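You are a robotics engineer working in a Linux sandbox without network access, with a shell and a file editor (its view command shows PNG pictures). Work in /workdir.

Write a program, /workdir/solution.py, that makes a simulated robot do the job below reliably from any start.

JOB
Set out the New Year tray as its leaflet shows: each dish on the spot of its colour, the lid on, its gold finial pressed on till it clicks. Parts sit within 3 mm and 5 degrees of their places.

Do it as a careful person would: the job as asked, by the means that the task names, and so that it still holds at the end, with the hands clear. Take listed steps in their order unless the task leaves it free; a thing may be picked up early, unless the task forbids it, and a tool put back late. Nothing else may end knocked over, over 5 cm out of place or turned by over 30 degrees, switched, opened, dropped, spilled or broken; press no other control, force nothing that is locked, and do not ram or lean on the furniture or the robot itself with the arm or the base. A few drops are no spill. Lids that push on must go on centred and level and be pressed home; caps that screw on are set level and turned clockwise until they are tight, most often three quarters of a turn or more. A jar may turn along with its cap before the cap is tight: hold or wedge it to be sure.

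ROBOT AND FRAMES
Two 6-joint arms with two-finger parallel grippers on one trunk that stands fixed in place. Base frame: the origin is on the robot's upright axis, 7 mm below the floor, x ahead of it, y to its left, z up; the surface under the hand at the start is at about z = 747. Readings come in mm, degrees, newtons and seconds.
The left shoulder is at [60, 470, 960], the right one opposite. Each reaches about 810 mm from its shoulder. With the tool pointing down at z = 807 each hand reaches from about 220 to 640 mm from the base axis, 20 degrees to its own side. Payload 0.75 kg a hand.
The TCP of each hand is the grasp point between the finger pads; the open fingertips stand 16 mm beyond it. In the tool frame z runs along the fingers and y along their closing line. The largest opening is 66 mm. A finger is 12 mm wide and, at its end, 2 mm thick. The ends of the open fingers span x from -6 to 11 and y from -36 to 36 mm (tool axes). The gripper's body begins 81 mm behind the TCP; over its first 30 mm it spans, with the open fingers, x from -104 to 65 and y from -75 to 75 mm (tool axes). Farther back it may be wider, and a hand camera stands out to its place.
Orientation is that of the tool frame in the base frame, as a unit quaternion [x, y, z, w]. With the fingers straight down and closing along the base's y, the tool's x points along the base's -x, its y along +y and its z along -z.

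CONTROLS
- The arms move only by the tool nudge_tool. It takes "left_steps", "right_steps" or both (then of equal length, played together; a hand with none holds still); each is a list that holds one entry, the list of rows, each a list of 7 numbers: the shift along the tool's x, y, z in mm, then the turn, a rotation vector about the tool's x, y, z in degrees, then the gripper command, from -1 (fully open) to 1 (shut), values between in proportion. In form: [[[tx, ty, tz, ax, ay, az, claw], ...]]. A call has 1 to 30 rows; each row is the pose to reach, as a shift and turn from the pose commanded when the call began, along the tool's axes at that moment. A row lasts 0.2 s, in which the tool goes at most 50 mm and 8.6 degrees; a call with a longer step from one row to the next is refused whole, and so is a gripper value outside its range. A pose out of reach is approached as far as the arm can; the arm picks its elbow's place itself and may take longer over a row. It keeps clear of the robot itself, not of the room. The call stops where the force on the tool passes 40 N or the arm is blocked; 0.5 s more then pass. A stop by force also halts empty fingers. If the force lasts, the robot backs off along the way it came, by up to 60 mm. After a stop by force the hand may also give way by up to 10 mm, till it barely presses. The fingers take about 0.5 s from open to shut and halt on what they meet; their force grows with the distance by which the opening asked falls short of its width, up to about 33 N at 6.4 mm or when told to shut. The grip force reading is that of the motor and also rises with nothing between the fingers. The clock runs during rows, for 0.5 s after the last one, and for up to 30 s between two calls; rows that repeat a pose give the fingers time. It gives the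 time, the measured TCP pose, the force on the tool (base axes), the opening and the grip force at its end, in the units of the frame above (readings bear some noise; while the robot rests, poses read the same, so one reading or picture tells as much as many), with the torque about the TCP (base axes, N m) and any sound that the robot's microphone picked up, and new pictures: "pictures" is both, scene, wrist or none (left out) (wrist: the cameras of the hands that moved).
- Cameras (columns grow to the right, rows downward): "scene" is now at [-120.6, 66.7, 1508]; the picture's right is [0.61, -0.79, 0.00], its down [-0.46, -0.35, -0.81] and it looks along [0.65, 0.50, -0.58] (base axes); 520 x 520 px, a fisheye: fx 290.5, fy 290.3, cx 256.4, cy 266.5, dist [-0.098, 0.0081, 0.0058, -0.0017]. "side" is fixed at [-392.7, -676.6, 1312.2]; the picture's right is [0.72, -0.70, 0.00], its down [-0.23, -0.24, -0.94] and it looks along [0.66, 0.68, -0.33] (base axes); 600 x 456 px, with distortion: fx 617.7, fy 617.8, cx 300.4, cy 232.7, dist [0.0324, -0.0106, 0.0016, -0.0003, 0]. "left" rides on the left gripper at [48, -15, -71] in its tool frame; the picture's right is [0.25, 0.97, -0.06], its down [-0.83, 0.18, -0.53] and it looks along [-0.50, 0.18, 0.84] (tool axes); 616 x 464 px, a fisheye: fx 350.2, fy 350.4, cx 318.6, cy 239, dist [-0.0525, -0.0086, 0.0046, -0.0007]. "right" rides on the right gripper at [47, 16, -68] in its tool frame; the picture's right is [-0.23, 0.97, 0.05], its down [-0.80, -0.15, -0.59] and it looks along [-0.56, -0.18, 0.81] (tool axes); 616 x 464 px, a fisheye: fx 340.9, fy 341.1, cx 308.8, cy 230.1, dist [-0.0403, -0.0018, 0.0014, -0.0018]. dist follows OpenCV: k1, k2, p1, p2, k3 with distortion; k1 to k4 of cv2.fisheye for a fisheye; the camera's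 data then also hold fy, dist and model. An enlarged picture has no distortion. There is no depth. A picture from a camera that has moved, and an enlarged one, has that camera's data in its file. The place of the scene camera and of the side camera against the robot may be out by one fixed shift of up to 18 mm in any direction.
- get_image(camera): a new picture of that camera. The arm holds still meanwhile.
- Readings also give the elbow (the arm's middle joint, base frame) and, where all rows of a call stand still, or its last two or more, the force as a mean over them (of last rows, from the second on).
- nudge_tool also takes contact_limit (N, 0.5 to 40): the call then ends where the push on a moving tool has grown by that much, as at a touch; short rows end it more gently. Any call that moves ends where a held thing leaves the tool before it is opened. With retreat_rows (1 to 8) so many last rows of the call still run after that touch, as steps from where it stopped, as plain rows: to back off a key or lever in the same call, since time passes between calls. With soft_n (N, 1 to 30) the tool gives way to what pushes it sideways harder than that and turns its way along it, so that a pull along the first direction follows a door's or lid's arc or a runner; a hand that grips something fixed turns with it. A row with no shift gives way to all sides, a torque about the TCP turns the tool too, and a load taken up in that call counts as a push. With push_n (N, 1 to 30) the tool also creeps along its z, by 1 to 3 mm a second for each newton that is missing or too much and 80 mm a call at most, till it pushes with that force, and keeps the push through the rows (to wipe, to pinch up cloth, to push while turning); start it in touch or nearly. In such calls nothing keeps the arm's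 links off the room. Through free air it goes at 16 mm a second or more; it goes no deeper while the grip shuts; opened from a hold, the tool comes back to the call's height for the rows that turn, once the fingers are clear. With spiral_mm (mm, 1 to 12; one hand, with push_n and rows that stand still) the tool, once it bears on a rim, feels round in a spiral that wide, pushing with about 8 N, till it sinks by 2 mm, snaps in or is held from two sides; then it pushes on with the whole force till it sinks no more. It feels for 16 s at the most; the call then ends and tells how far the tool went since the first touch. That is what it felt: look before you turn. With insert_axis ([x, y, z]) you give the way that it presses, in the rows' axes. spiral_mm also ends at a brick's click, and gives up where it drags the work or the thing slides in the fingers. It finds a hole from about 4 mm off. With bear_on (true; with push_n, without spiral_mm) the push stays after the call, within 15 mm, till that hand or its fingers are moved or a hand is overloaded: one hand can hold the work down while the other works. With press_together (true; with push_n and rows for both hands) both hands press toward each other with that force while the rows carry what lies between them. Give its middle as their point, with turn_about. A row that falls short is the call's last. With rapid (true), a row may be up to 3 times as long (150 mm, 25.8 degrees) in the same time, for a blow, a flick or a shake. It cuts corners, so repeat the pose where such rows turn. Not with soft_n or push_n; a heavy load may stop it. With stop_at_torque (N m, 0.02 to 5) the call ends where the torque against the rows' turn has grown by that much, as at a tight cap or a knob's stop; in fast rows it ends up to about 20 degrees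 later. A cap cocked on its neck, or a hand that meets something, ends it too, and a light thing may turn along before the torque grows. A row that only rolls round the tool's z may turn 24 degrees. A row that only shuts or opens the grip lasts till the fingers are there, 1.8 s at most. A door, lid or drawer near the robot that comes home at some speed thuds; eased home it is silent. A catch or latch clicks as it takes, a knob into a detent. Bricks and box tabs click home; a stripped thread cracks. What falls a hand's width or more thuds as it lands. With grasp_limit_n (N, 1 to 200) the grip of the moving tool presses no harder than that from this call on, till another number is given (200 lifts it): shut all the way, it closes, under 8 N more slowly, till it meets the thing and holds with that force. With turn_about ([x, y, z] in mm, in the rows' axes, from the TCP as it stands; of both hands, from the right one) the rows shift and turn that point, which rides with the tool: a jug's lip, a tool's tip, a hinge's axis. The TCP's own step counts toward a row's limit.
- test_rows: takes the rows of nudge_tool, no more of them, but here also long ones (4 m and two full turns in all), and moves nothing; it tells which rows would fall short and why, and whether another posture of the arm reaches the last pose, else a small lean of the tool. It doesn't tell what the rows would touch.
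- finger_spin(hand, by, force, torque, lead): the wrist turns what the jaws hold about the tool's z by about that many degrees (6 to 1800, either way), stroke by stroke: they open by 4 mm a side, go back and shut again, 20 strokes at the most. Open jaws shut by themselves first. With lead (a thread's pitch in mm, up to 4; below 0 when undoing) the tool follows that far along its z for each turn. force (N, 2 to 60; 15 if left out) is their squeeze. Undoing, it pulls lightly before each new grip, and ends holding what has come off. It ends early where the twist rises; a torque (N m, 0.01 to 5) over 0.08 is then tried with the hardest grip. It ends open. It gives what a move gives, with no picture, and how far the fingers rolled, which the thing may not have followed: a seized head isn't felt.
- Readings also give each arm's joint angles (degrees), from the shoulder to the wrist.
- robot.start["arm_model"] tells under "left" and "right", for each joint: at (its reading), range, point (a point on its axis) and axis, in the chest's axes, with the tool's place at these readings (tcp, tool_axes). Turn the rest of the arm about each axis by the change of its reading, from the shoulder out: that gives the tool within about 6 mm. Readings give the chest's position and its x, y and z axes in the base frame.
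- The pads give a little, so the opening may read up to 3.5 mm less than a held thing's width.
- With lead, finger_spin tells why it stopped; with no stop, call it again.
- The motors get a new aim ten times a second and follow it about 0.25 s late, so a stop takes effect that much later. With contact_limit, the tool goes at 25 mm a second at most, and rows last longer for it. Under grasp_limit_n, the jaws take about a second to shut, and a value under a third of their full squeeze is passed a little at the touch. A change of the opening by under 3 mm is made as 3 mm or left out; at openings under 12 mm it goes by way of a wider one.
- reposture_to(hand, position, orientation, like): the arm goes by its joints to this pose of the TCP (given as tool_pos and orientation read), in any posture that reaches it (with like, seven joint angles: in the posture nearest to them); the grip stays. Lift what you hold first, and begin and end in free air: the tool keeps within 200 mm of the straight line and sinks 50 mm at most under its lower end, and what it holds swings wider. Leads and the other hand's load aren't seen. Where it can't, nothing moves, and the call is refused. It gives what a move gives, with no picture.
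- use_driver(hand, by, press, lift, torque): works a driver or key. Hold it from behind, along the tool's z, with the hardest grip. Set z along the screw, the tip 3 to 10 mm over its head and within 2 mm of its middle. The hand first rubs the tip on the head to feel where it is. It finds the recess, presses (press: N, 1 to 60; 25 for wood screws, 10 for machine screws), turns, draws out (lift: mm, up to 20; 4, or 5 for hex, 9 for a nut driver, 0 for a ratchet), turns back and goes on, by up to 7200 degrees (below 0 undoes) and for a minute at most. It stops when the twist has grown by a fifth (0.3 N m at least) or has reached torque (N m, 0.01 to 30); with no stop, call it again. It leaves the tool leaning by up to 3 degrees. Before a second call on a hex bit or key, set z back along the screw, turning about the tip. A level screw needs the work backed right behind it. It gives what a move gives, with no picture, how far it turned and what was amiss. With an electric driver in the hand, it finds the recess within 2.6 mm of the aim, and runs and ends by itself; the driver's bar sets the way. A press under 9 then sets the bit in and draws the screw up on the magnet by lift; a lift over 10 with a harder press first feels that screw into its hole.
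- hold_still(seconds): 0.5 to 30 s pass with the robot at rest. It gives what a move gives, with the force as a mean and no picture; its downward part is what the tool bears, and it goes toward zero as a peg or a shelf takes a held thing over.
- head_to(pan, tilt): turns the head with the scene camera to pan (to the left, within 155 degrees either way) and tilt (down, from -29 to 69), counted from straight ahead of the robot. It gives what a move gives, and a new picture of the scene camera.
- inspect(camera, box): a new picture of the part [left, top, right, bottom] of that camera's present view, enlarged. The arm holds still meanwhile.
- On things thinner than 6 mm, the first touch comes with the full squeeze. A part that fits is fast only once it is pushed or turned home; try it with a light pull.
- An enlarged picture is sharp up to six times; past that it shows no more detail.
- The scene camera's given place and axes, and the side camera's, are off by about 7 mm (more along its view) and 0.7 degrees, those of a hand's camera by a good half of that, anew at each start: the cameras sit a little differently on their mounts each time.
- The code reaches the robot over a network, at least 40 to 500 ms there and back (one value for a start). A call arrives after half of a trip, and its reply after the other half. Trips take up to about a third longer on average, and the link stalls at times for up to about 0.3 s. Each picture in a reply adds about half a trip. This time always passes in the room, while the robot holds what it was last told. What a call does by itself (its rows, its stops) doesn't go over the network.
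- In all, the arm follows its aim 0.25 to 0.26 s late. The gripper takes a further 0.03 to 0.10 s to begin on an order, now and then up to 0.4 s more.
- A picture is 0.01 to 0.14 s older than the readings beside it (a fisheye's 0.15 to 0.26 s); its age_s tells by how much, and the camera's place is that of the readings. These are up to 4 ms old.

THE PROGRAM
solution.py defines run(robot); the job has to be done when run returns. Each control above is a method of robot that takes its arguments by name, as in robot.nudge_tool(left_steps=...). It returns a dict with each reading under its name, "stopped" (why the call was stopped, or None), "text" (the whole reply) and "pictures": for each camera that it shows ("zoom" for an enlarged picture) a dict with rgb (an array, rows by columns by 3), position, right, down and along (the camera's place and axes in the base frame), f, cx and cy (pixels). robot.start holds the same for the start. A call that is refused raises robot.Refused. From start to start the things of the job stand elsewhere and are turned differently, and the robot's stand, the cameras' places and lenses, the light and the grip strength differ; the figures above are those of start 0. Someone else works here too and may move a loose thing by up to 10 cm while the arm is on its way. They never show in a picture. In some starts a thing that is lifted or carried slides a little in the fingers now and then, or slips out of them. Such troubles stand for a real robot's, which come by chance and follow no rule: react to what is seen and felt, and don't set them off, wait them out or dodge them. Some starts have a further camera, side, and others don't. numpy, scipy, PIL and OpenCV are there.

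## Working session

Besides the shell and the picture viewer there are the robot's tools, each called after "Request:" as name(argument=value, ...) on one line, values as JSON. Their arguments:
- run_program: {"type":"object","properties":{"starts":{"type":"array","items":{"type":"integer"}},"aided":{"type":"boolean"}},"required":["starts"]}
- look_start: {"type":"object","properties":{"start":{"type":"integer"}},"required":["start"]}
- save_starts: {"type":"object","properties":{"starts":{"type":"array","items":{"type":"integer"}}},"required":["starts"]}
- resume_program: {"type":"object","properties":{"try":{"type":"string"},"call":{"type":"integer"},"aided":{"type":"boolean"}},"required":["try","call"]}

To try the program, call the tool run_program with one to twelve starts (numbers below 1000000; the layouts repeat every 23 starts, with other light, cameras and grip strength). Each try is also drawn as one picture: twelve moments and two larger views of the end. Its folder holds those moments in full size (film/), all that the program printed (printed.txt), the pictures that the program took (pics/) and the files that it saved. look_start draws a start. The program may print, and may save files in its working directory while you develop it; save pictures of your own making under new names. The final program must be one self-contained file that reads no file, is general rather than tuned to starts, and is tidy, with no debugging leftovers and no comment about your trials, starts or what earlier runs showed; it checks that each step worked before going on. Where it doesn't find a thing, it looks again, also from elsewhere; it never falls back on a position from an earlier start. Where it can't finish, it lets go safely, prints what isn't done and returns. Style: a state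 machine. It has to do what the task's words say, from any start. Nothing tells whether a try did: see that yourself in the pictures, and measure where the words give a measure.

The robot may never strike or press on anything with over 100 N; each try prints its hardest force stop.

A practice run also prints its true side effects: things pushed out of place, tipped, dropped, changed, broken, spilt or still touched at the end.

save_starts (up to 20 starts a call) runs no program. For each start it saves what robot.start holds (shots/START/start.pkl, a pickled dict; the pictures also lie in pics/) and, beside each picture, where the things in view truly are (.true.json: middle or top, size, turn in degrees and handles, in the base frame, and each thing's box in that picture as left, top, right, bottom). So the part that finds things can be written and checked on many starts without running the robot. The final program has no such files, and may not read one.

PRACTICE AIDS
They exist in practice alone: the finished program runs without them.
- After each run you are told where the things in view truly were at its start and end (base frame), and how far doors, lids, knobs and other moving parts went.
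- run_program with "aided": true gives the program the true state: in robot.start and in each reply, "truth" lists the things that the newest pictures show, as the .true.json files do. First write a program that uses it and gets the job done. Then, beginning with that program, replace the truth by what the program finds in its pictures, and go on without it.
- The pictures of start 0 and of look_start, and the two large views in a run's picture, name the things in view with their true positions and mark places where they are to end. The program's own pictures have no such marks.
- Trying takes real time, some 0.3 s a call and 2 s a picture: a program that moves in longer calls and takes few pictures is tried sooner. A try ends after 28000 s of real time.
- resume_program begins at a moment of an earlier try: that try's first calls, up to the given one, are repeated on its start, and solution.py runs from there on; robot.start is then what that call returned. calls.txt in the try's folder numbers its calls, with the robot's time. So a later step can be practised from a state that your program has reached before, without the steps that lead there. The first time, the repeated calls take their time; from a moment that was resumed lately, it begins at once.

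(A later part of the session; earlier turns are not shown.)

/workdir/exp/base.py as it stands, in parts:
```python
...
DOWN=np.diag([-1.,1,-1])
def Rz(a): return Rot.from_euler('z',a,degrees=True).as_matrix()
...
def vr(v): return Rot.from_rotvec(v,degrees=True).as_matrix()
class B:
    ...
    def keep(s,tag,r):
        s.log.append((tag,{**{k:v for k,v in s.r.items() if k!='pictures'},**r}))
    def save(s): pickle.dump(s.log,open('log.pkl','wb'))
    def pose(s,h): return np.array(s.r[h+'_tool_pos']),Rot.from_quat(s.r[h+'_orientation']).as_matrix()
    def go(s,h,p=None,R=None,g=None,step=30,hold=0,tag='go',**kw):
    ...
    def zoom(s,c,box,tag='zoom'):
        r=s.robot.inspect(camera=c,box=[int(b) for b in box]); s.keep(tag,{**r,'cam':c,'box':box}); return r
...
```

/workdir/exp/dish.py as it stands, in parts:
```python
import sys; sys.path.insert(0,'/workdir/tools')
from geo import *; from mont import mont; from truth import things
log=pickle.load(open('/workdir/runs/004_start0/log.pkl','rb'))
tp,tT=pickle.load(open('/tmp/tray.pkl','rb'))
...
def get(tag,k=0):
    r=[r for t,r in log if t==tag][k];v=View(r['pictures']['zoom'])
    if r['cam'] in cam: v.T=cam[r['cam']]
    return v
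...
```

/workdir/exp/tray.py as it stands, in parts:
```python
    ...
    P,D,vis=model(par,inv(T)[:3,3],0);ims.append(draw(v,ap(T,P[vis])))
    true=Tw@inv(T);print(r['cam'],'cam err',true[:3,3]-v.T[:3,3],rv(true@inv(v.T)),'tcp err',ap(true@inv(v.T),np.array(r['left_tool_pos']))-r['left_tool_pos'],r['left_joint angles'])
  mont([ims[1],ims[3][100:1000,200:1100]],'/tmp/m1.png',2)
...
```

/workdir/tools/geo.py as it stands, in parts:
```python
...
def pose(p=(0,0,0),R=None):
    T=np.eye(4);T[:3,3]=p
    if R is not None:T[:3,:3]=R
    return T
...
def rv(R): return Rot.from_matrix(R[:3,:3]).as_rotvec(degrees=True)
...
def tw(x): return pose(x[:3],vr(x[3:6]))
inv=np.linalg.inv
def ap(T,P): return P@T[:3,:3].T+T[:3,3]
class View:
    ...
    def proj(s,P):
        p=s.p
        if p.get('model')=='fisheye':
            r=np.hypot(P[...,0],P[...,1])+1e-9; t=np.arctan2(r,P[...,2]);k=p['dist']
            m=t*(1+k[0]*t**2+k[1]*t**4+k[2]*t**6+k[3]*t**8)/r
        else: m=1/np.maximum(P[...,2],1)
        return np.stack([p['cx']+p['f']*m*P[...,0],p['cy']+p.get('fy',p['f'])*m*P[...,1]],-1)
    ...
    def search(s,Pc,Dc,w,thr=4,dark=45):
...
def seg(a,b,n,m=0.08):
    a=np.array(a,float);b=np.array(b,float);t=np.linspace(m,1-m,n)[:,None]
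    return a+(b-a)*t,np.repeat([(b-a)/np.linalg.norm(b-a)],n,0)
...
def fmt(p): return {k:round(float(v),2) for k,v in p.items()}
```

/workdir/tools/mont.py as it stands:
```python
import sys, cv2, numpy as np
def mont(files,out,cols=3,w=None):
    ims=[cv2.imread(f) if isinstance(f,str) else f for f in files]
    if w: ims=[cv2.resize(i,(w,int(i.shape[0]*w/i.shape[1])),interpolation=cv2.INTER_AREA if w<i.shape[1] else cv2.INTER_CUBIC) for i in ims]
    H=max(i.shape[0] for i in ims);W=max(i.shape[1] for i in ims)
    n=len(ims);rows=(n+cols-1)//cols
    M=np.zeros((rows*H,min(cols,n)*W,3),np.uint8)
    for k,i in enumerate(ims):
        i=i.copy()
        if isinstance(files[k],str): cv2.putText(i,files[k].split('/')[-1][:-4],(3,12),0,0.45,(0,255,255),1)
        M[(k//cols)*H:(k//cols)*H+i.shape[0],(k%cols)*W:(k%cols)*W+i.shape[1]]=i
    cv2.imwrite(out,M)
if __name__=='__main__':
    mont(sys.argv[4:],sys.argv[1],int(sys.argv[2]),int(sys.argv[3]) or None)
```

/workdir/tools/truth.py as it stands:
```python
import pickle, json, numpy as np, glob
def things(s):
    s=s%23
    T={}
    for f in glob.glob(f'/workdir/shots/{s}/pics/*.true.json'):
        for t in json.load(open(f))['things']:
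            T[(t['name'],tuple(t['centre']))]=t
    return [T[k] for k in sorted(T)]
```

View /tmp/m1.png

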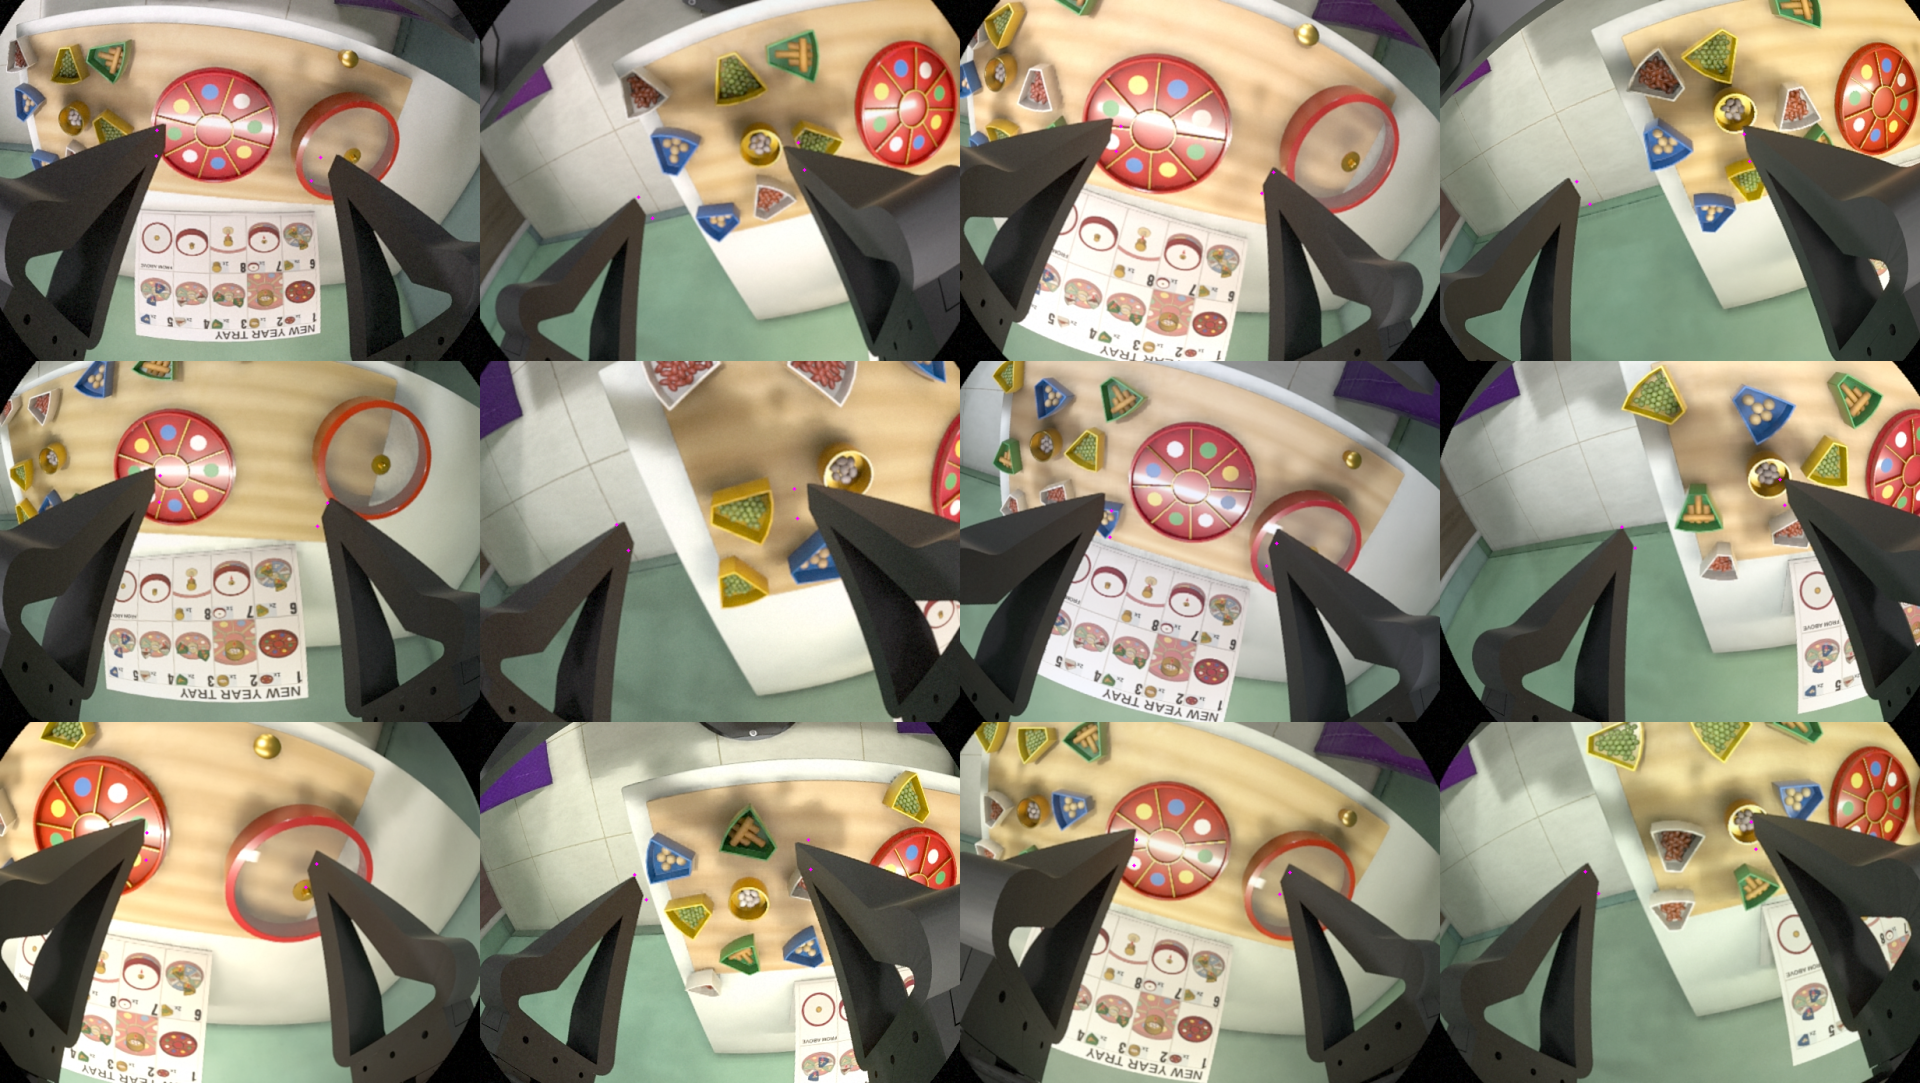

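```bash
cd /workdir; cat > exp/fing.py <<'E'
import sys; sys.path[:0]=['/workdir/tools','/workdir/exp']
from geo import *; from mont import mont
log=pickle.load(open('/workdir/runs/004_start0/log.pkl','rb'))
r=[r for t,r in log if t=='tray'][1];v=View(r['pictures']['zoom'])
def tool(d,h): return pose(d[h+'_tool_pos'],Rot.from_quat(d[h+'_orientation']).as_matrix())
X=inv(v.T)@tool(r,'left')
names='xa ya xb yb xA yA xC yC zt'.split()
def lines(p,sg,g=33):
    xa,ya,xb,yb,xA,yA,xC,yC,zt=p
    a=[xa,sg*(g+ya),zt];b=[xb,sg*(g+yb),zt];a2=[xa,sg*(g+yb),zt]
    return [(a,[xA,sg*(g+yA),-10]),(a2,b),(b,[xC,sg*(g+yC),-35])]
obs={-1:[((209,380),(0,403)),((211,380),(210,409)),((210,409),(85,615))],1:[((430,426),(600,518)),((428,426),(417,451)),((417,451),(450,615))]}
def res(x):
    o=[]
    for sg in obs:
        for (a,b),(u,w) in zip(lines(x[:9],sg),obs[sg]):
            q=v.proj(ap(X@pose(x[9:]),np.array([a,b])));t=np.subtract(w,u);n=np.array([-t[1],t[0]])/np.hypot(*t);o+=list((q-u)@n)
    return np.r_[o,x[9:]/3,(x[3])*5,(x[8]-16)*5]
p=least_squares(res,[6,1,-6,0,12,16,-12,0,16,0,0,0]).x;print(p);p=p[:9]
def model(p):
    o=[seg(a,b,n) for sg in(-1,1) for (a,b),n in zip(lines(p,sg),(14,4,14))]
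    return [np.concatenate(x) for x in zip(*o)]
V=[];X0=[];xs=[]
for s in range(28):
    d=pickle.load(open(f'/workdir/shots/{s}/start.pkl','rb'))
    for h in('left','right'):
        v=View(d['pictures'][h]);X=inv(v.T)@tool(d,h);P,D=model(p)
        g=np.mgrid[-10:10.1:1,-10:10.1:1,-12:12.1:1.5].reshape(3,-1).T
        Pc=ap(X,P)[None]+g[:,None];uv=v.proj(Pc);t=v.proj(ap(X,P+D))-v.proj(ap(X,P));t/=np.linalg.norm(t,axis=1,keepdims=True);n=np.stack([-t[:,1],t[:,0]],1)
        sgn=np.r_[np.ones(14),-np.ones(18),-np.ones(14),np.ones(18)][:,None];L=np.clip(v.im.max(2),50,110)
        f=lambda q:cv2.remap(L,q[...,0].astype('f4'),q[...,1].astype('f4'),cv2.INTER_LINEAR)
        sc=(f(uv+3*n*sgn)-f(uv-3*n*sgn)).mean(1);V.append(v);X0.append(X);xs.append(np.r_[g[sc.argmax()],0,0,0])
xs=np.array(xs)
for w in(5,3,2):
    P,D=model(p);O=[v.search(ap(tw(x)@X,P),D@(tw(x)@X)[:3,:3].T,w,dark=-1) for v,X,x in zip(V,X0,xs)]
    def one(i,p,x): ok,q,n=O[i];return np.r_[((V[i].proj(ap(tw(x)@X0[i],model(p)[0]))-q)*n).sum(1)*ok/.5,x/[2.5,2.5,4,.25,.25,.25]]
    for it in range(3):
        N=9+6*len(V);A=np.eye(N)*1e-6;b=np.zeros(N);rs=[]
        for i in range(len(V)):
            z=np.r_[p,xs[i]];r=one(i,p,xs[i]);J=np.array([(one(i,(z+e)[:9],(z+e)[9:])-r)/.01 for e in np.eye(15)*.01]).T
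            W=1/(1+r**2);W[-6:]=1;ix=np.r_[0:9,9+6*i:15+6*i];A[np.ix_(ix,ix)]+=J.T@(J*W[:,None]);b[ix]+=J.T@(W*r);rs.append(np.median(abs(r[:-6]))*.5)
        d=-np.linalg.solve(A,b);p=p+d[:9];xs=xs+d[9:].reshape(-1,6)
    print(fmt(dict(zip(names,p))),np.median(rs),np.max(rs))
print(np.sqrt(np.diag(inv(A)))[:15]);print(xs.mean(0),xs.std(0),abs(xs).max(0));print(xs[:2])
E
python3 exp/fing.py
```

```text
[ 12.66  -1.31   2.8   -0.    13.2   21.96 -49.4   22.01  16.    -0.    -0.42   0.31]
{'xa': 8.11, 'ya': 6.44, 'xb': 0.87, 'yb': -1.33, 'xA': 14.87, 'yA': 11.74, 'xC': -32.38, 'yC': 13.11, 'zt': 13.81} 0.23948263605849307 0.753149071548963
{'xa': 10.99, 'ya': 2.28, 'xb': 2.89, 'yb': -2.86, 'xA': 15.06, 'yA': 10.59, 'xC': -23.98, 'yC': 8.74, 'zt': 9.87} 0.14415147366145803 0.313885839310898
{'xa': 10.41, 'ya': 2.38, 'xb': 1.81, 'yb': -2.17, 'xA': 14.69, 'yA': 11.76, 'xC': -24.19, 'yC': 8.71, 'zt': 11.53} 0.12453173110877783 0.2344343932032249
[1.01 0.87 1.2  0.73 0.67 1.65 2.28 1.2  1.92 0.49 0.44 0.6  0.17 0.19 0.06]
[ 0.21 -0.24 -0.48 -0.01  0.06 -0.02] [2.57 2.17 4.39 0.17 0.19 0.25] [ 6.13  5.42 11.38  0.41  0.38  0.58]
[[ 0.66 -3.35  0.76  0.02 -0.21 -0.09]
 [ 1.06 -2.33  4.06 -0.15  0.26 -0.22]]
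```

```bash
cd /workdir; cat exp/base.py - > solution.py <<'E'
def fproj(p,P):
    d=np.array(P)-p['position'];x,y,z=d@p['right'],d@p['down'],d@p['along'];r=np.hypot(x,y);t=np.arctan2(r,z);k=p['dist']
    m=t*(1+k[0]*t**2+k[1]*t**4+k[2]*t**6+k[3]*t**8)/r
    return np.array([p['cx']+p['f']*m*x,p['cy']+p['fy']*m*y])
def run(robot):
    b=B(robot)
    def rep(h,p,R):
        b.r=robot.reposture_to(hand=h,position=list(map(float,p)),orientation=Rot.from_matrix(R).as_quat().tolist());b.cmd[h]=(np.array(p,float),R)
        b.keep('rep',{**b.r,'cmd':b.cmd[h]});print('rep',b.r['time_s'],b.pose(h)[0]-p,b.r['stopped'])
    rep('right',[350,-300,1000],DOWN); print(b.r['text'])
    rep('left',[400,250,1000],DOWN)
    b.r=robot.head_to(pan=22,tilt=42); sc=b.r['pictures']['scene']
    P=np.array([300,200,1040.]);d=P-sc['position'];d/=np.linalg.norm(d);y=np.cross([0,0,1],d);y/=np.linalg.norm(y);R=np.array([-d,y,np.cross(-d,y)]).T
    for k,(Rk,g) in enumerate(((R,0.4),(R@Rz(90),1))):
        b.go('left',P,Rk,g=g,hold=3);u=fproj(sc,P-25*R[:,2]);b.zoom('scene',[u[0]-42,u[1]-42,u[0]+42,u[1]+42],'fing')
        u=fproj(sc,P-70*R[:,2]);b.zoom('scene',[u[0]-85,u[1]-85,u[0]+85,u[1]+85],'body')
    rng=np.random.default_rng(0)
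    for c in([450,330,860],[580,230,860]):
        c=np.array(c,float);b.go('left',c+[0,0,60],DOWN,g=-1,hold=1,tag='m');b.go('left',c,DOWN,g=-1,hold=1,tag='m')
        for i in range(30):
            a=(20,6,2)[i//10]
            b.go('left',c+rng.uniform(-a,a,3),vr(rng.uniform(-a,a,3)/4)@DOWN,step=10,hold=i%2*2,tag='m')
            if i%5==0: b.r=robot.hold_still(seconds=2);b.keep('h',{**b.r,'cmd':b.cmd['left']})
    b.go('left',[450,330,860],DOWN,tag='m')
    b.go('left',[450,330,850],DOWN,tag='m',contact_limit=0.5,step=1)
    b.go('left',[450,330,860],DOWN,tag='m')
    b.save()
E
```

```text
(no output)
```

Request:
run_program(starts=[0], aided=true)

```text
start 0: the program ran to its end; ended at 149 s after 88 calls; force stops 0; side effects: none; picture: runs/005_start0/film.png
truly, at the start (base frame, mm): new year tray middle [467.0, 334.0, 771.0], turned -75.0 degrees; candy cup middle [489.0, 45.0, 777.0], turned -113.0 degrees; peanut roll dish middle [563.0, 41.0, 777.0], turned 85.0 degrees; roast peanut dish middle [383.0, -66.0, 777.0], turned 148.0 degrees; sesame ball dish middle [634.0, -42.0, 777.0], turned 157.0 degrees; green pea dish middle [487.0, -76.0, 777.0], turned -132.0 degrees; peanut roll dish middle [570.0, 170.0, 777.0], turned -151.0 degrees; roast peanut dish middle [369.0, 130.0, 777.0], turned 4.0 degrees; sesame ball dish middle [472.0, 141.0, 777.0], turned -40.0 degrees; green pea dish middle [386.0, 27.0, 777.0], turned -107.0 degrees; window lid middle [409.0, 628.0, 789.0], turned 156.0 degrees; lid finial middle [299.0, 355.0, 774.0], turned 112.0 degrees; new year tray board middle [451.0, 288.0, 753.0], turned -84.0 degrees; new year tray leaflet middle [741.0, 406.0, 880.0], turned -81.0 degrees
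truly, at the end (base frame, mm): new year tray middle [467.0, 334.0, 771.0], turned -75.0 degrees; candy cup middle [489.0, 45.0, 777.0], turned -113.0 degrees; peanut roll dish middle [563.0, 41.0, 777.0], turned 85.0 degrees; roast peanut dish middle [383.0, -66.0, 777.0], turned 148.0 degrees; sesame ball dish middle [634.0, -42.0, 777.0], turned 157.0 degrees; green pea dish middle [487.0, -76.0, 777.0], turned -132.0 degrees; peanut roll dish middle [570.0, 170.0, 777.0], turned -151.0 degrees; roast peanut dish middle [369.0, 130.0, 777.0], turned 4.0 degrees; sesame ball dish middle [472.0, 141.0, 777.0], turned -40.0 degrees; green pea dish middle [386.0, 27.0, 777.0], turned -107.0 degrees; window lid middle [409.0, 628.0, 789.0], turned 156.0 degrees; lid finial middle [299.0, 355.0, 774.0], turned 112.0 degrees; new year tray board middle [451.0, 288.0, 753.0], turned -84.0 degrees; new year tray leaflet middle [741.0, 406.0, 880.0], turned -81.0 degrees
d [582.5  233.47 863.59] err [ -6.2    0.43 -19.59] [ 0.76  0.25 -0.21] F [3.3, -2.0, -0.3] gap 66.0 0.1 
m left t115.7 cmd [578.35 229.01 860.5 ] err [ -8.05   4.89 -27.5 ] [1.18 1.3  0.34] F [6.3, -2.8, -0.5] gap 66.0 0.0 
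m left t117.1 cmd [582.93 234.22 855.67] err [ -9.93   1.78 -13.97] [ 0.31 -0.16 -0.07] F [-5.1, 2.6, 0.1] gap 66.0 0.0 
m left t121.1 cmd [584.13 229.09 865.76] err [ -7.83   3.51 -13.06] [0.18 0.21 0.39] F [-5.4, 2.7, 0.2] gap 66.0 0.1 
m left t122.5 cmd [584.97 229.71 864.37] err [ -6.07   1.19 -13.37] [0.54 0.05 0.46] F [1.6, -0.5, 0.9] gap 66.0 0.2 
m left t123.5 cmd [580.85 225.13 858.7 ] err [ -8.85   2.47 -24.2 ] [1.17 0.65 0.55] F [4.3, -2.1, -0.4] gap 66.0 0.0 
m left t125.0 cmd [579.08 231.04 855.47] err [ -8.78   3.16 -17.97] [0.53 0.71 0.18] F [-3.7, 2.2, -0.5] gap 66.0 0.0 
m left t126.1 cmd [581.59 230.33 858.16] err [ -8.99   1.37 -20.16] [0.93 0.62 0.25] F [1.9, -0.9, -1.2] gap 66.0 0.1 
m left t130.4 cmd [580.13 231.25 861.99] err [ -9.83   0.85 -26.59] [1.18 1.02 0.22] F [5.7, -3.1, -0.7] gap 66.0 0.1 
m left t131.4 cmd [581.01 229.76 860.35] err [ -9.21   0.74 -20.05] [0.83 0.35 0.22] F [-2.7, 1.4, -0.1] gap 66.0 0.0 
m left t132.8 cmd [578.76 231.45 860.26] err [ -7.16  -0.65 -20.36] [0.48 0.29 0.41] F [4.2, -1.4, 0.7] gap 66.0 0.1 
m left t133.8 cmd [580.78 229.31 858.7 ] err [ -8.88   2.29 -18.7 ] [0.63 0.71 0.06] F [-1.3, 0.6, 0.7] gap 66.0 0.1 
m left t135.4 cmd [581.77 228.8  860.05] err [ -7.57   1.4  -19.85] [ 0.82  0.34 -0.15] F [2.4, -0.7, -0.3] gap 66.0 0.1 
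m left t139.2 cmd [581.16 230.23 858.89] err [ -6.96  -0.03 -18.69] [0.28 0.49 0.13] F [2.6, -1.2, -0.4] gap 66.0 0.0 
m left t140.7 cmd [580.87 230.58 860.45] err [ -8.97   0.72 -23.55] [0.88 0.71 0.15] F [1.1, -0.6, -0.6] gap 66.0 0.0 
m left t141.6 cmd [579.58 231.97 861.69] err [ -7.68   0.43 -25.49] [0.69 0.48 0.26] F [4.0, -2.3, -1.0] gap 66.0 0.0 
m left t143.1 cmd [578.55 229.25 860.86] err [ -8.45   3.05 -24.66] [0.63 0.96 0.49] F [1.3, -0.3, -1.1] gap 66.0 0.1 
m left t145.1 cmd [450. 330. 860.] err [ -7.9  -0.6 -20.5] [0.8  0.69 0.23] F [2.7, -1.2, -1.3] gap 66.0 0.0 
m left t147.7 cmd [450. 330. 850.] err [ -6.6   0.4 -11.9] [0.34 0.11 0.23] F [1.9, -0.2, 0.2] gap 66.0 0.0 stopped in row 9 (left hand): the force on the tool changed by as much as was asked; the commanded pose now lies on the row's line, as far along as the tool got
m left t148.8 cmd [450. 330. 860.] err [ -9.4   1.5 -19.9] [0.57 0.8  0.23] F [1.5, -1.2, -1.5] gap 66.0 0.1
```

```bash
cd /workdir; grep -E "^(rep|go|m )" runs/005_start0/printed.txt | cut -c1-200 | head -12; sed -n 2,4p runs/005_start0/printed.txt;  cd runs/005_start0/pics; python3 - <<'E'
import sys; sys.path[:0]=['/workdir/tools']
from geo import *; from mont import mont
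log=pickle.load(open('../log.pkl','rb'));ims=[]
for t,r in log:
    if t in('fing','body'):
        p=r['pictures']['zoom'];im=(255*(p['rgb'][...,::-1]/255)**.7).astype(np.uint8);ims.append(im)
        d=np.array(r['left_tool_pos'])-p['position']-[0,-23,13];print(t,'mm/px',d@p['along']/p['f'])
mont([cv2.resize(ims[0],None,fx=1.5,fy=1.5),cv2.resize(ims[2],None,fx=1.5,fy=1.5),np.vstack([cv2.resize(ims[k],(390,390)) for k in(1,3)])],'/tmp/m1.png',3)
E
```

```text
rep 2.4 [-0.4  0.7 -7.2] None
rep 3.8 [-4.3  2.9 -6.4] None
go left t8.2 cmd [ 300.  200. 1040.] err [ 0.8  0.  -3.2] [ 0.38 -0.31 -0.25] F [0.1, 0.0, 0.4] gap 19.1 0.0 
go left t12.9 cmd [ 300.  200. 1040.] err [ 0.   0.3 -3.5] [0.61 0.42 0.08] F [-0.7, -0.4, 0.5] gap 0.0 24.1 
m left t17.0 cmd [450. 330. 920.] err [-1.9 -0.8 -0.2] [-0.11  0.23 -0.23] F [-0.1, 0.4, 1.4] gap 66.0 0.0 
m left t18.5 cmd [450. 330. 860.] err [-1.  -1.  -1.3] [-0.11  0.23 -0.11] F [-0.9, 0.3, 0.8] gap 66.0 0.1 
m left t19.9 cmd [455.48 320.79 841.64] err [-6.48  1.71 -4.74] [ 0.78  1.01 -0.29] F [-3.3, 0.3, -0.1] gap 66.0 0.0 
m left t24.4 cmd [454.27 339.18 861.74] err [ -5.47   3.72 -14.74] [0.79 1.96 0.32] F [-0.3, -0.1, -2.2] gap 66.0 0.0 
m left t26.1 cmd [464.3  311.34 869.19] err [-6.    1.96 -7.79] [ 0.6   1.18 -0.24] F [-2.0, -0.3, 0.2] gap 66.0 0.0 
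m left t28.1 cmd [441.99 326.91 841.13] err [ -3.89   0.19 -10.83] [ 0.75  1.73 -0.28] F [3.4, -1.1, -0.5] gap 66.0 0.0 
m left t30.0 cmd [454.62 325.35 879.89] err [ -6.62   3.55 -15.59] [0.56 2.04 0.18] F [0.7, -0.9, -2.3] gap 66.0 0.1 
m left t31.9 cmd [457.54 325.56 845.4 ] err [-1.94 -0.66 -2.2 ] [0.31 0.31 0.07] F [1.2, -0.8, 0.6] gap 66.0 0.1 
time_s: 2.4
left_tool_pos: [336.2, 366.6, 1028.1]
left_orientation: [0.001, 1.0, 0.003, -0.007]
fing mm/px 0.3702876286315311
body mm/px 0.803874240928166
fing mm/px 0.3701358007845813
body mm/px 0.8035446309553197
```

View /tmp/m1.png

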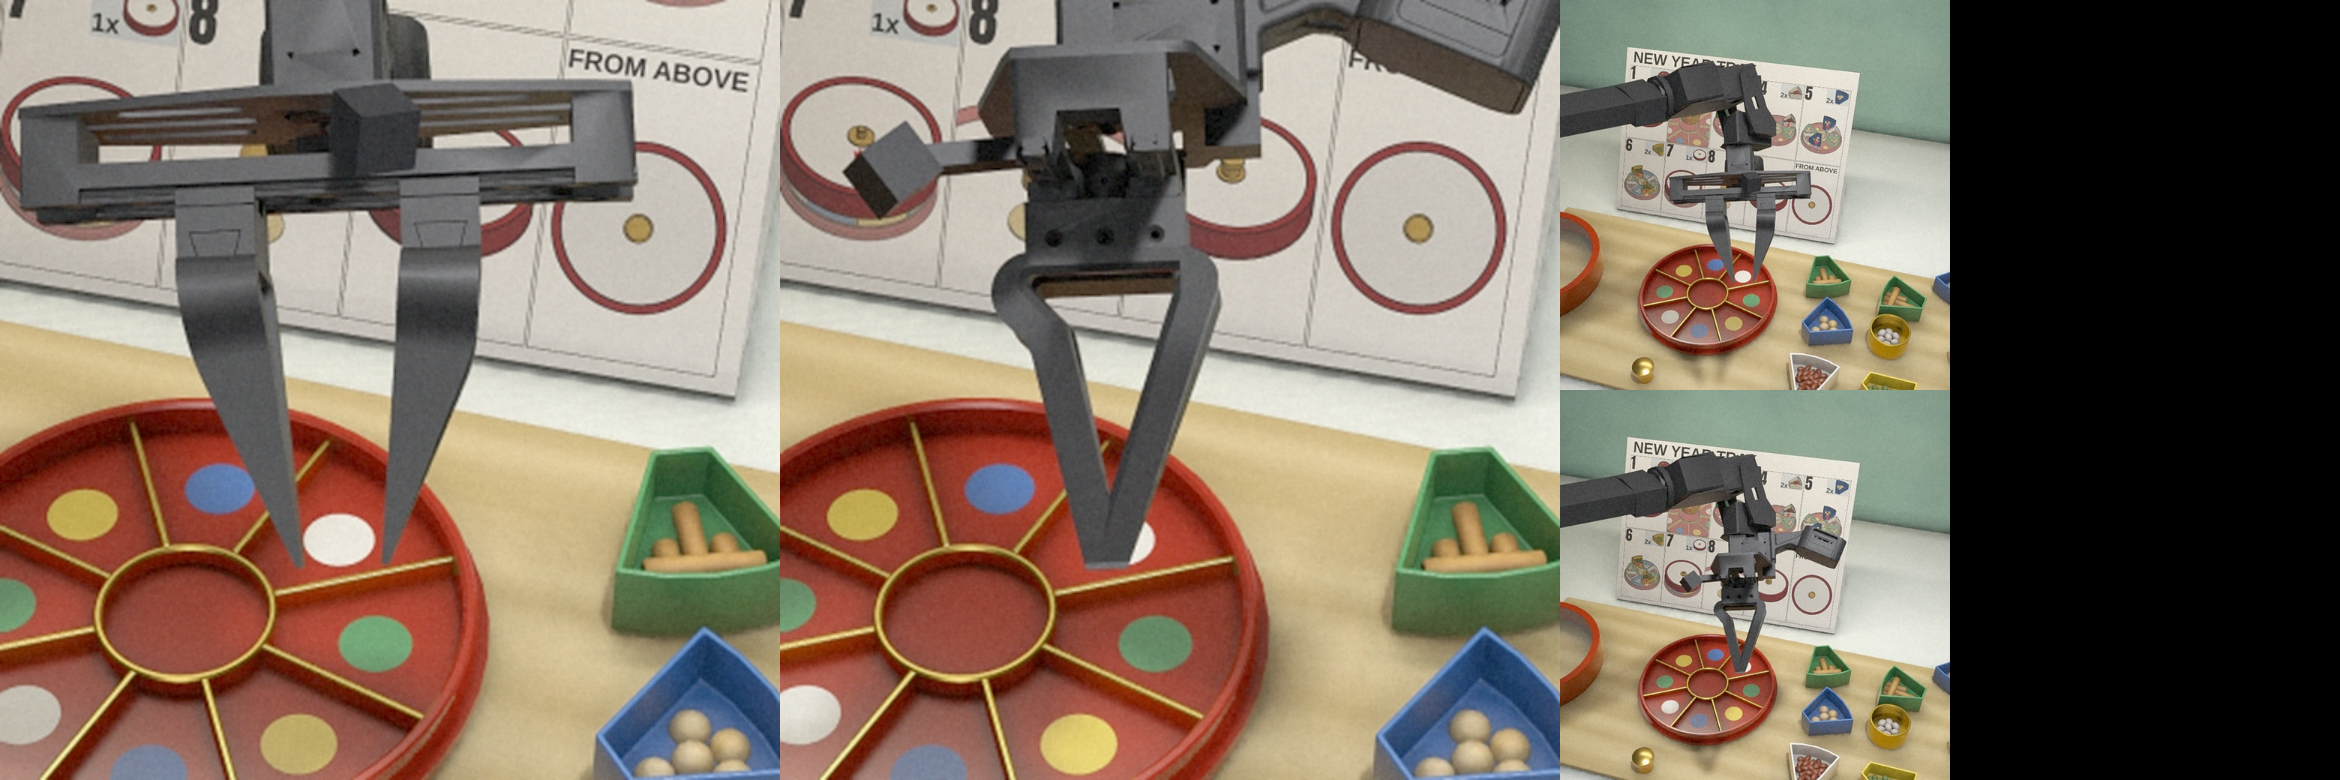

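```bash
cd /workdir; cat > tools/kin.py <<'E'
from geo import *
J6=[0,1,3,4,5,6]
class Kin:
    def __init__(s,start,h):
        m=start['arm_model'][h];s.h=h;c=np.array(start['chest position'])
        s.at=np.array(m['at'])[J6];s.pt=np.array(m['point'])[J6]+c;s.ax=np.array(m['axis'])[J6];s.ax/=np.linalg.norm(s.ax,axis=1,keepdims=True)
        s.T0=pose(np.array(m['tcp'])+c,Rot.from_matrix(np.array(m['tool_axes']).T).as_matrix())
    def fk(s,q,jac=False):
        T=np.eye(4);A=[];P=[]
        for a,p,d in zip(s.ax,s.pt,q-s.at):
            A.append(T[:3,:3]@a);P.append(ap(T,p));R=vr(a*d);T=T@pose(p-R@p,R)
        T=T@s.T0
        if jac: return T,np.r_[np.cross(A,T[:3,3]-np.array(P)).T*np.pi/180,np.array(A).T]
        return T
    def ik(s,T,q):
        q=np.array(q,float)
        for _ in range(8):
            F,J=s.fk(q,True);q+=np.linalg.solve(J,np.r_[T[:3,3]-F[:3,3],rv(T@inv(F))])
        return q
    def tool(s,r): return pose(r[s.h+'_tool_pos'],Rot.from_quat(r[s.h+'_orientation']).as_matrix())
    def q(s,r):
        q=np.array(r[s.h+'_joint angles'])[J6];T=s.tool(r);F,J=s.fk(q,True);e=np.r_[T[:3,3]-F[:3,3],rv(T@inv(F))];w=1/np.array([.1,.1,.1,.05,.05,.05])
        return q+np.linalg.lstsq(np.r_[J*w[:,None],np.eye(6)/.04],np.r_[e*w,np.zeros(6)],rcond=None)[0]
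E
cat > /tmp/k.py <<'E'
import sys; sys.path[:0]=['/workdir/tools']
from kin import *
log=pickle.load(open('/workdir/runs/005_start0/log.pkl','rb'));K=Kin(log[0][1],'left');prev=None;E=[]
for t,r in log:
    if t in('m','h'):
        q0=np.array(r['left_joint angles'])[J6];E.append(K.fk(q0)[:3,3]-r['left_tool_pos']);q=K.q(r);qc=K.ik(pose(*r['cmd']),q)
        J=K.fk(q,True)[1];tau=J[:3].T@r['left_force']*180/np.pi/1000+J[3:].T@r['left_moment']
        if prev is not None: print(t,'dqc',(qc-prev).round(1),'lag',qc-q,'tau',tau[:3].round(1),[ (k,r[k]) for k in r if 'short' in k or 'reach' in k or 'note' in k] or '')
        prev=qc
print(np.mean(E,0),np.std(E,0))
print({k for t,r in log for k in r})
E
python3 /tmp/k.py | cut -c1-330 | sed -n '1,52p;74,80p'
```

```text
m dqc [ -0.    5.2   4.9   0.  -10.   -0. ] lag [-0.09 -0.11 -0.12 -0.2   0.08  0.1 ] tau [ 0.  -0.1  0.3] 
m dqc [-1.7  3.9 -2.1  6.7 -0.3 -1.3] lag [-0.25 -0.13 -0.88  0.5  -0.16 -0.27] tau [0.4 0.5 1.3] 
h dqc [-0.  0.  0.  0. -0. -0.] lag [-0.24 -0.16 -0.83  0.41 -0.17 -0.24] tau [ 0.  -0.   0.8] 
m dqc [  1.9  -1.5  -2.1 -10.2   6.5  -1.9] lag [ 0.23 -1.65 -0.67 -0.01  0.23 -0.06] tau [0.  0.8 0.5] 
m dqc [-0.4  1.3 -3.8  8.3  0.5  1.1] lag [-0.12 -0.41 -1.04  0.22  0.17  0.06] tau [0.4 0.  0.5] 
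m dqc [-0.9 -2.5 10.5  0.3 -9.9 -0.7] lag [-0.25 -1.68  0.27  0.27 -0.51 -0.19] tau [-0.1 -0.2 -1.2] 
m dqc [ 3.4 -0.  -8.6 -9.1 11.8  8.1] lag [ 0.2  -1.43 -1.16 -0.18  0.51  0.1 ] tau [0.3 0.8 0.2] 
m dqc [-1.   2.2  3.8  1.7 -8.6 -4.9] lag [-0.23 -0.2  -0.17  0.15 -0.03 -0.37] tau [ 0.1 -0.3 -0.6] 
h dqc [ 0. -0.  0.  0.  0.  0.] lag [-0.23 -0.22 -0.17  0.15 -0.02 -0.37] tau [ 0.1 -0.3 -0.4] 
m dqc [-4.  -5.8  2.3  4.2  2.8 -6. ] lag [-0.21 -1.68  0.04  0.28  0.23 -0.17] tau [ 0.1 -0.3 -1.2] 
m dqc [ 5.7  3.2 -0.2 -7.4 -4.2 12.6] lag [ 0.39 -0.4  -0.3  -0.49 -0.21  0.38] tau [-0.  -0.6 -0.3] 
m dqc [ -5.6  -3.5   2.1   9.5   5.3 -16.3] lag [-0.1  -1.6  -0.09  0.25  0.6  -0.18] tau [ 0.5 -0.1 -1. ] 
m dqc [ 6.7  1.9 -0.1 -8.5 -6.2 11.1] lag [ 0.06 -0.32 -0.02 -0.23 -0.27  0.23] tau [ 0.1 -0.8 -0.9] 
m dqc [-3.2  1.  -1.1  4.   0.9 -0.5] lag [ 0.06 -0.02 -1.14  0.07  0.42  0.22] tau [-0.   0.3  1. ] 
h dqc [ 0. -0.  0. -0.  0.  0.] lag [ 0.06 -0.09 -1.13  0.07  0.44  0.21] tau [0.2 0.5 1.2] 
m dqc [-1.9 -0.9  0.8  2.   0.6 -2.2] lag [-0.17 -1.01 -0.33  0.31  0.35 -0.29] tau [-0.1  0.2 -0. ] 
m dqc [ 0.3  0.4 -1.1 -1.1  0.9  1.1] lag [ 0.09 -0.62 -0.91 -0.18  0.16  0.53] tau [-0.2  0.7  0.8] 
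m dqc [ 0.6  0.8 -2.  -0.3  1.   0.2] lag [ 0.11 -0.1  -1.06  0.04  0.19  0.13] tau [0.6 0.3 0.8] 
m dqc [ 0.7 -1.5  2.5 -2.  -1.8  1.6] lag [ 0.4  -1.54  0.28 -0.52 -0.45  0.47] tau [ 0.2  0.1 -0.9] 
m dqc [-1.2  2.9 -2.9  1.3  2.3 -1.2] lag [ 0.05 -0.14 -0.96  0.09  0.37  0.09] tau [-0.   0.3  0.9] 
h dqc [0. 0. 0. 0. 0. 0.] lag [ 0.05 -0.14 -0.96  0.09  0.37  0.09] tau [0.1 0.3 1.2] 
m dqc [ 0.6 -3.3  3.  -0.5 -1.2 -1.3] lag [ 0.32 -1.71  0.15 -0.19 -0.21  0.01] tau [-0.4  0.  -0.9] 
m dqc [-0.7  1.7 -1.1  0.9 -1.   1. ] lag [-0.31 -0.41 -0.7   0.32 -0.31 -0.08] tau [0.5 0.1 0.9] 
m dqc [-0.1 -1.5  1.5  2.   0.3 -4. ] lag [-0.23 -1.63 -0.13  0.34  0.19 -0.39] tau [-0.1  0.3 -1. ] 
m dqc [-0.   1.3 -2.9 -0.   2.   0.2] lag [-0.06 -0.37 -0.7   0.01  0.06 -0.12] tau [-0.1  0.2  0.9] 
m dqc [ 1.  -0.6  1.8 -2.  -1.9  3.1] lag [ 0.15 -1.01  0.08 -0.17 -0.15  0.07] tau [ 0.1 -0.1 -0.5] 
h dqc [ 0.  0.  0.  0. -0.  0.] lag [ 0.14 -1.    0.02 -0.08 -0.06  0.05] tau [ 0.3  0.  -0.8] 
m dqc [-0.2  0.8 -0.6  0.4 -0.  -0.1] lag [-0.03 -0.21 -0.58  0.08  0.03  0.07] tau [-0.2 -0.1  0.4] 
m dqc [-0.1 -0.  -0.1 -0.   0.4 -0. ] lag [-0.15 -0.34 -0.67  0.03  0.4   0.04] tau [0.3 0.  0.5] 
m dqc [ 0.1  0.1 -0.4 -0.2  0.4 -0.2] lag [-0.02 -0.28 -0.94 -0.17  0.43 -0.19] tau [-0.4  0.   0.8] 
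m dqc [-0.  -0.4  1.2 -0.4 -1.1  0.9] lag [-0.01 -0.69  0.23 -0.37 -0.37  0.29] tau [ 0.2 -0.2 -0.4] 
m dqc [ 0.3 -0.2  0.4  0.1 -0.3  0.1] lag [ 0.09 -0.93  0.07  0.01 -0.09 -0.02] tau [-0.5 -0.3 -0.9] 
h dqc [0. 0. 0. 0. 0. 0.] lag [ 0.09 -0.93  0.07  0.01 -0.09 -0.02] tau [ 0.1 -0.5 -1. ] 
m dqc [-0.3  0.2 -1.1  0.7  0.8 -1. ] lag [-0.23 -0.73 -0.81  0.44  0.1  -0.67] tau [0.7 0.2 0.4] 
m dqc [-0.2 -0.4  0.8 -0.3 -0.4  0.4] lag [-0.18 -1.16 -0.06  0.15 -0.12 -0.01] tau [ 0.1 -0.2 -0.9] 
m dqc [ 0.5  0.7 -0.7 -0.7  0.3  0.2] lag [ 0.31 -0.5  -0.71 -0.4   0.1   0.19] tau [0.  0.3 0.6] 
m dqc [-0.3  0.1 -0.5  0.3  0.9  0.1] lag [ 0.02 -0.36 -1.2   0.01  0.43  0.02] tau [-0.1 -0.2  0.6] 
m dqc [  5.1  31.4 -67.7   0.3  35.8   4.7] lag [ 0.17 -0.7  -0.43  0.11  0.01  0.15] tau [0.  0.3 1.1] 
m dqc [ -0.    0.5  10.6   0.  -11.1  -0. ] lag [ 0.17 -0.38 -0.07  0.12 -0.15  0.14] tau [ 0.1 -0.7 -0.7] 
m dqc [  0.5  15.8 -28.2  -0.7  15.1  -2.9] lag [ 0.23 -1.61  1.08 -0.08 -0.8   0.07] tau [0.3 0.  0.3] 
h dqc [-0.  0. -0. -0.  0. -0.] lag [ 0.21 -1.92  1.86 -0.07 -1.23  0.02] tau [-0.3  0.2  0.3] 
m dqc [ -1.2 -21.6  38.9  -1.3 -22.4   2.9] lag [-0.19 -2.33 -0.1  -0.11 -0.07  0.23] tau [-0.1  0.2 -1.2] 
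m dqc [ 3.1  3.1 -9.1 -1.   4.4  5.5] lag [ 0.1  -0.6  -0.68 -0.23  0.    0.31] tau [-0.3  0.7  1.4] 
m dqc [ -4.8  10.5 -15.2   6.6   9.3 -11. ] lag [-0.07  0.03 -2.17  0.13  1.1  -0.15] tau [0.1 0.4 1.1] 
m dqc [  0.4 -10.1  14.7   0.4  -6.8   5.5] lag [ 0.27 -2.47  0.14  0.13 -0.22  0.27] tau [ 0.2 -0.4 -1.4] 
m dqc [  4.2  -2.3  11.3  -8.  -10.    2.2] lag [ 0.18 -2.09 -0.47 -0.22  0.25  0.32] tau [-0.   0.6 -0.3] 
h dqc [0. 0. 0. 0. 0. 0.] lag [ 0.18 -2.09 -0.47 -0.22  0.25  0.32] tau [-0.2  0.2 -0.7] 
m dqc [ -2.6  23.5 -52.3   3.2  36.4  -6.6] lag [ -0.43   4.76 -12.1    0.55   7.12  -0.97] tau [0.1 0.1 0.5] [('left hand out of reach, approached as far as the arm can', 'row 5 (row 5: joint 2 at its end (1 is at the shoulder); short by 6.0 mm and 1.0 degrees)')]
m dqc [  3.  -21.3  41.9  -0.3 -24.9   3.7] lag [-0.2  -0.37 -4.62  0.36  3.41 -0.65] tau [ 0.2 -0.3 -1.3] 
m dqc [-2.5  5.8 -9.9  1.6  3.5  3.6] lag [-0.27  2.17 -6.93  0.54  4.38 -0.26] tau [-0.4  0.6  1.4] 
m dqc [ 1.2 -6.2 15.9 -3.2 -8.2  3.7] lag [-0.07 -0.68 -4.07  0.25  3.28 -0.64] tau [-0.2 -0.4 -1.5] 
m dqc [-1.9  1.8 -6.5  3.2  4.2 -7.1] lag [-0.51  1.09 -6.2   0.72  4.36 -1.05] tau [0.6 1.1 1.2] 
m dqc [-0.1 -0.2  0.2  0.1  0.4  0. ] lag [-0.44  0.08 -5.09  0.44  4.24 -0.72] tau [ 0.2 -0.1 -1. ] 
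m dqc [ 0.6  0.2 -0.2 -0.8  0.1  0.2] lag [-0.14  0.29 -5.35  0.17  3.92 -0.64] tau [-0.2  0.4 -0.1] 
m dqc [ -5.3 -31.9  57.4   0.4 -25.6  -5.1] lag [-0.71 -1.51 -2.23  0.63  2.86 -1.31] tau [ 0.1  0.2 -0.8] 
m dqc [-0.   1.   0.6  0.  -1.6 -0. ] lag [-0.4  -0.44 -2.04  0.34  2.25 -0.82] tau [-0.2 -0.3 -0.7] 
m dqc [ 0.  -1.  -0.6 -0.   1.6  0. ] lag [-0.38 -1.18 -2.65  0.32  2.86 -0.8 ] tau [ 0.2  0.3 -0.4] 
[-0.03  0.1  -0.13] [0.24 0.25 0.3 ]
{'right_joint angles', 'chest axes', 'left_tool_pos', 'time_s', 'right_force', 'arm_model', 'right_elbow', 'head pan, tilt', 'truth', 'cmd', 'cam', 'right_mean force', '2.79 times; it has an f, cx and cy of its own', 'left hand out of reach, approached as far as the arm can', 'left_gripper_force', 'right_finger_gap', 'pictures',
```

```bash
cd /workdir; python3 - <<'E'
s=open('exp/fing.py').read()
s=s.replace("print(p);p=p[:9]","p=np.array([8.3,1.6,-2.4,.3,14.5,12,-21,4.4,16.]);p0=p.copy()")
s=s.replace("        d=-np.linalg.solve(A,b)","""        for vec,val,sd in(([1,0,-1,0,0,0,0,0,0],10.7,.2),([0,0,0,1,0,0,0,0,0],.3,.2),([0,0,0,0,0,0,0,1,0],4.4,.5),([0,0,0,0,0,0,0,0,1],16,.3),([0,0,0,0,0,1,0,0,0],12,.7)):
            vec=np.array(vec)/sd;A[:9,:9]+=np.outer(vec,vec);b[:9]+=vec*(vec@p-val/sd)
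        d=-np.linalg.solve(A,b)""").replace("for w in(5,3,2):","for w in(5,3,2,2):")
open('exp/fing.py','w').write(s)
E
python3 exp/fing.py
```

```text
{'xa': 8.97, 'ya': 2.17, 'xb': -0.97, 'yb': 0.09, 'xA': 14.24, 'yA': 13.3, 'xC': -19.0, 'yC': 4.97, 'zt': 16.08} 0.10985671819115934 0.20394841194005675
{'xa': 9.0, 'ya': 2.08, 'xb': -0.87, 'yb': 0.07, 'xA': 14.28, 'yA': 13.16, 'xC': -18.84, 'yC': 4.91, 'zt': 16.06} 0.08996937645393768 0.13966495062787332
{'xa': 8.99, 'ya': 2.08, 'xb': -0.87, 'yb': 0.07, 'xA': 14.28, 'yA': 13.16, 'xC': -18.83, 'yC': 4.91, 'zt': 16.07} 0.03160372635939358 0.20384222635123883
{'xa': 9.01, 'ya': 2.05, 'xb': -0.87, 'yb': 0.07, 'xA': 14.29, 'yA': 13.12, 'xC': -18.81, 'yC': 4.9, 'zt': 16.07} 0.02157299724648558 0.20600515970871475
[0.4  0.23 0.41 0.13 0.39 0.28 0.46 0.16 0.26 0.24 0.39 0.44 0.13 0.12 0.05]
[ 0.52 -0.27  0.19 -0.   -0.1  -0.03] [2.44 2.14 4.8  0.15 0.17 0.25] [ 6.93  5.59 13.05  0.34  0.51  0.67]
[[-0.1  -2.89 -0.54  0.16  0.1  -0.25]
 [ 2.09 -1.92  2.84 -0.11 -0.24 -0.09]]
```

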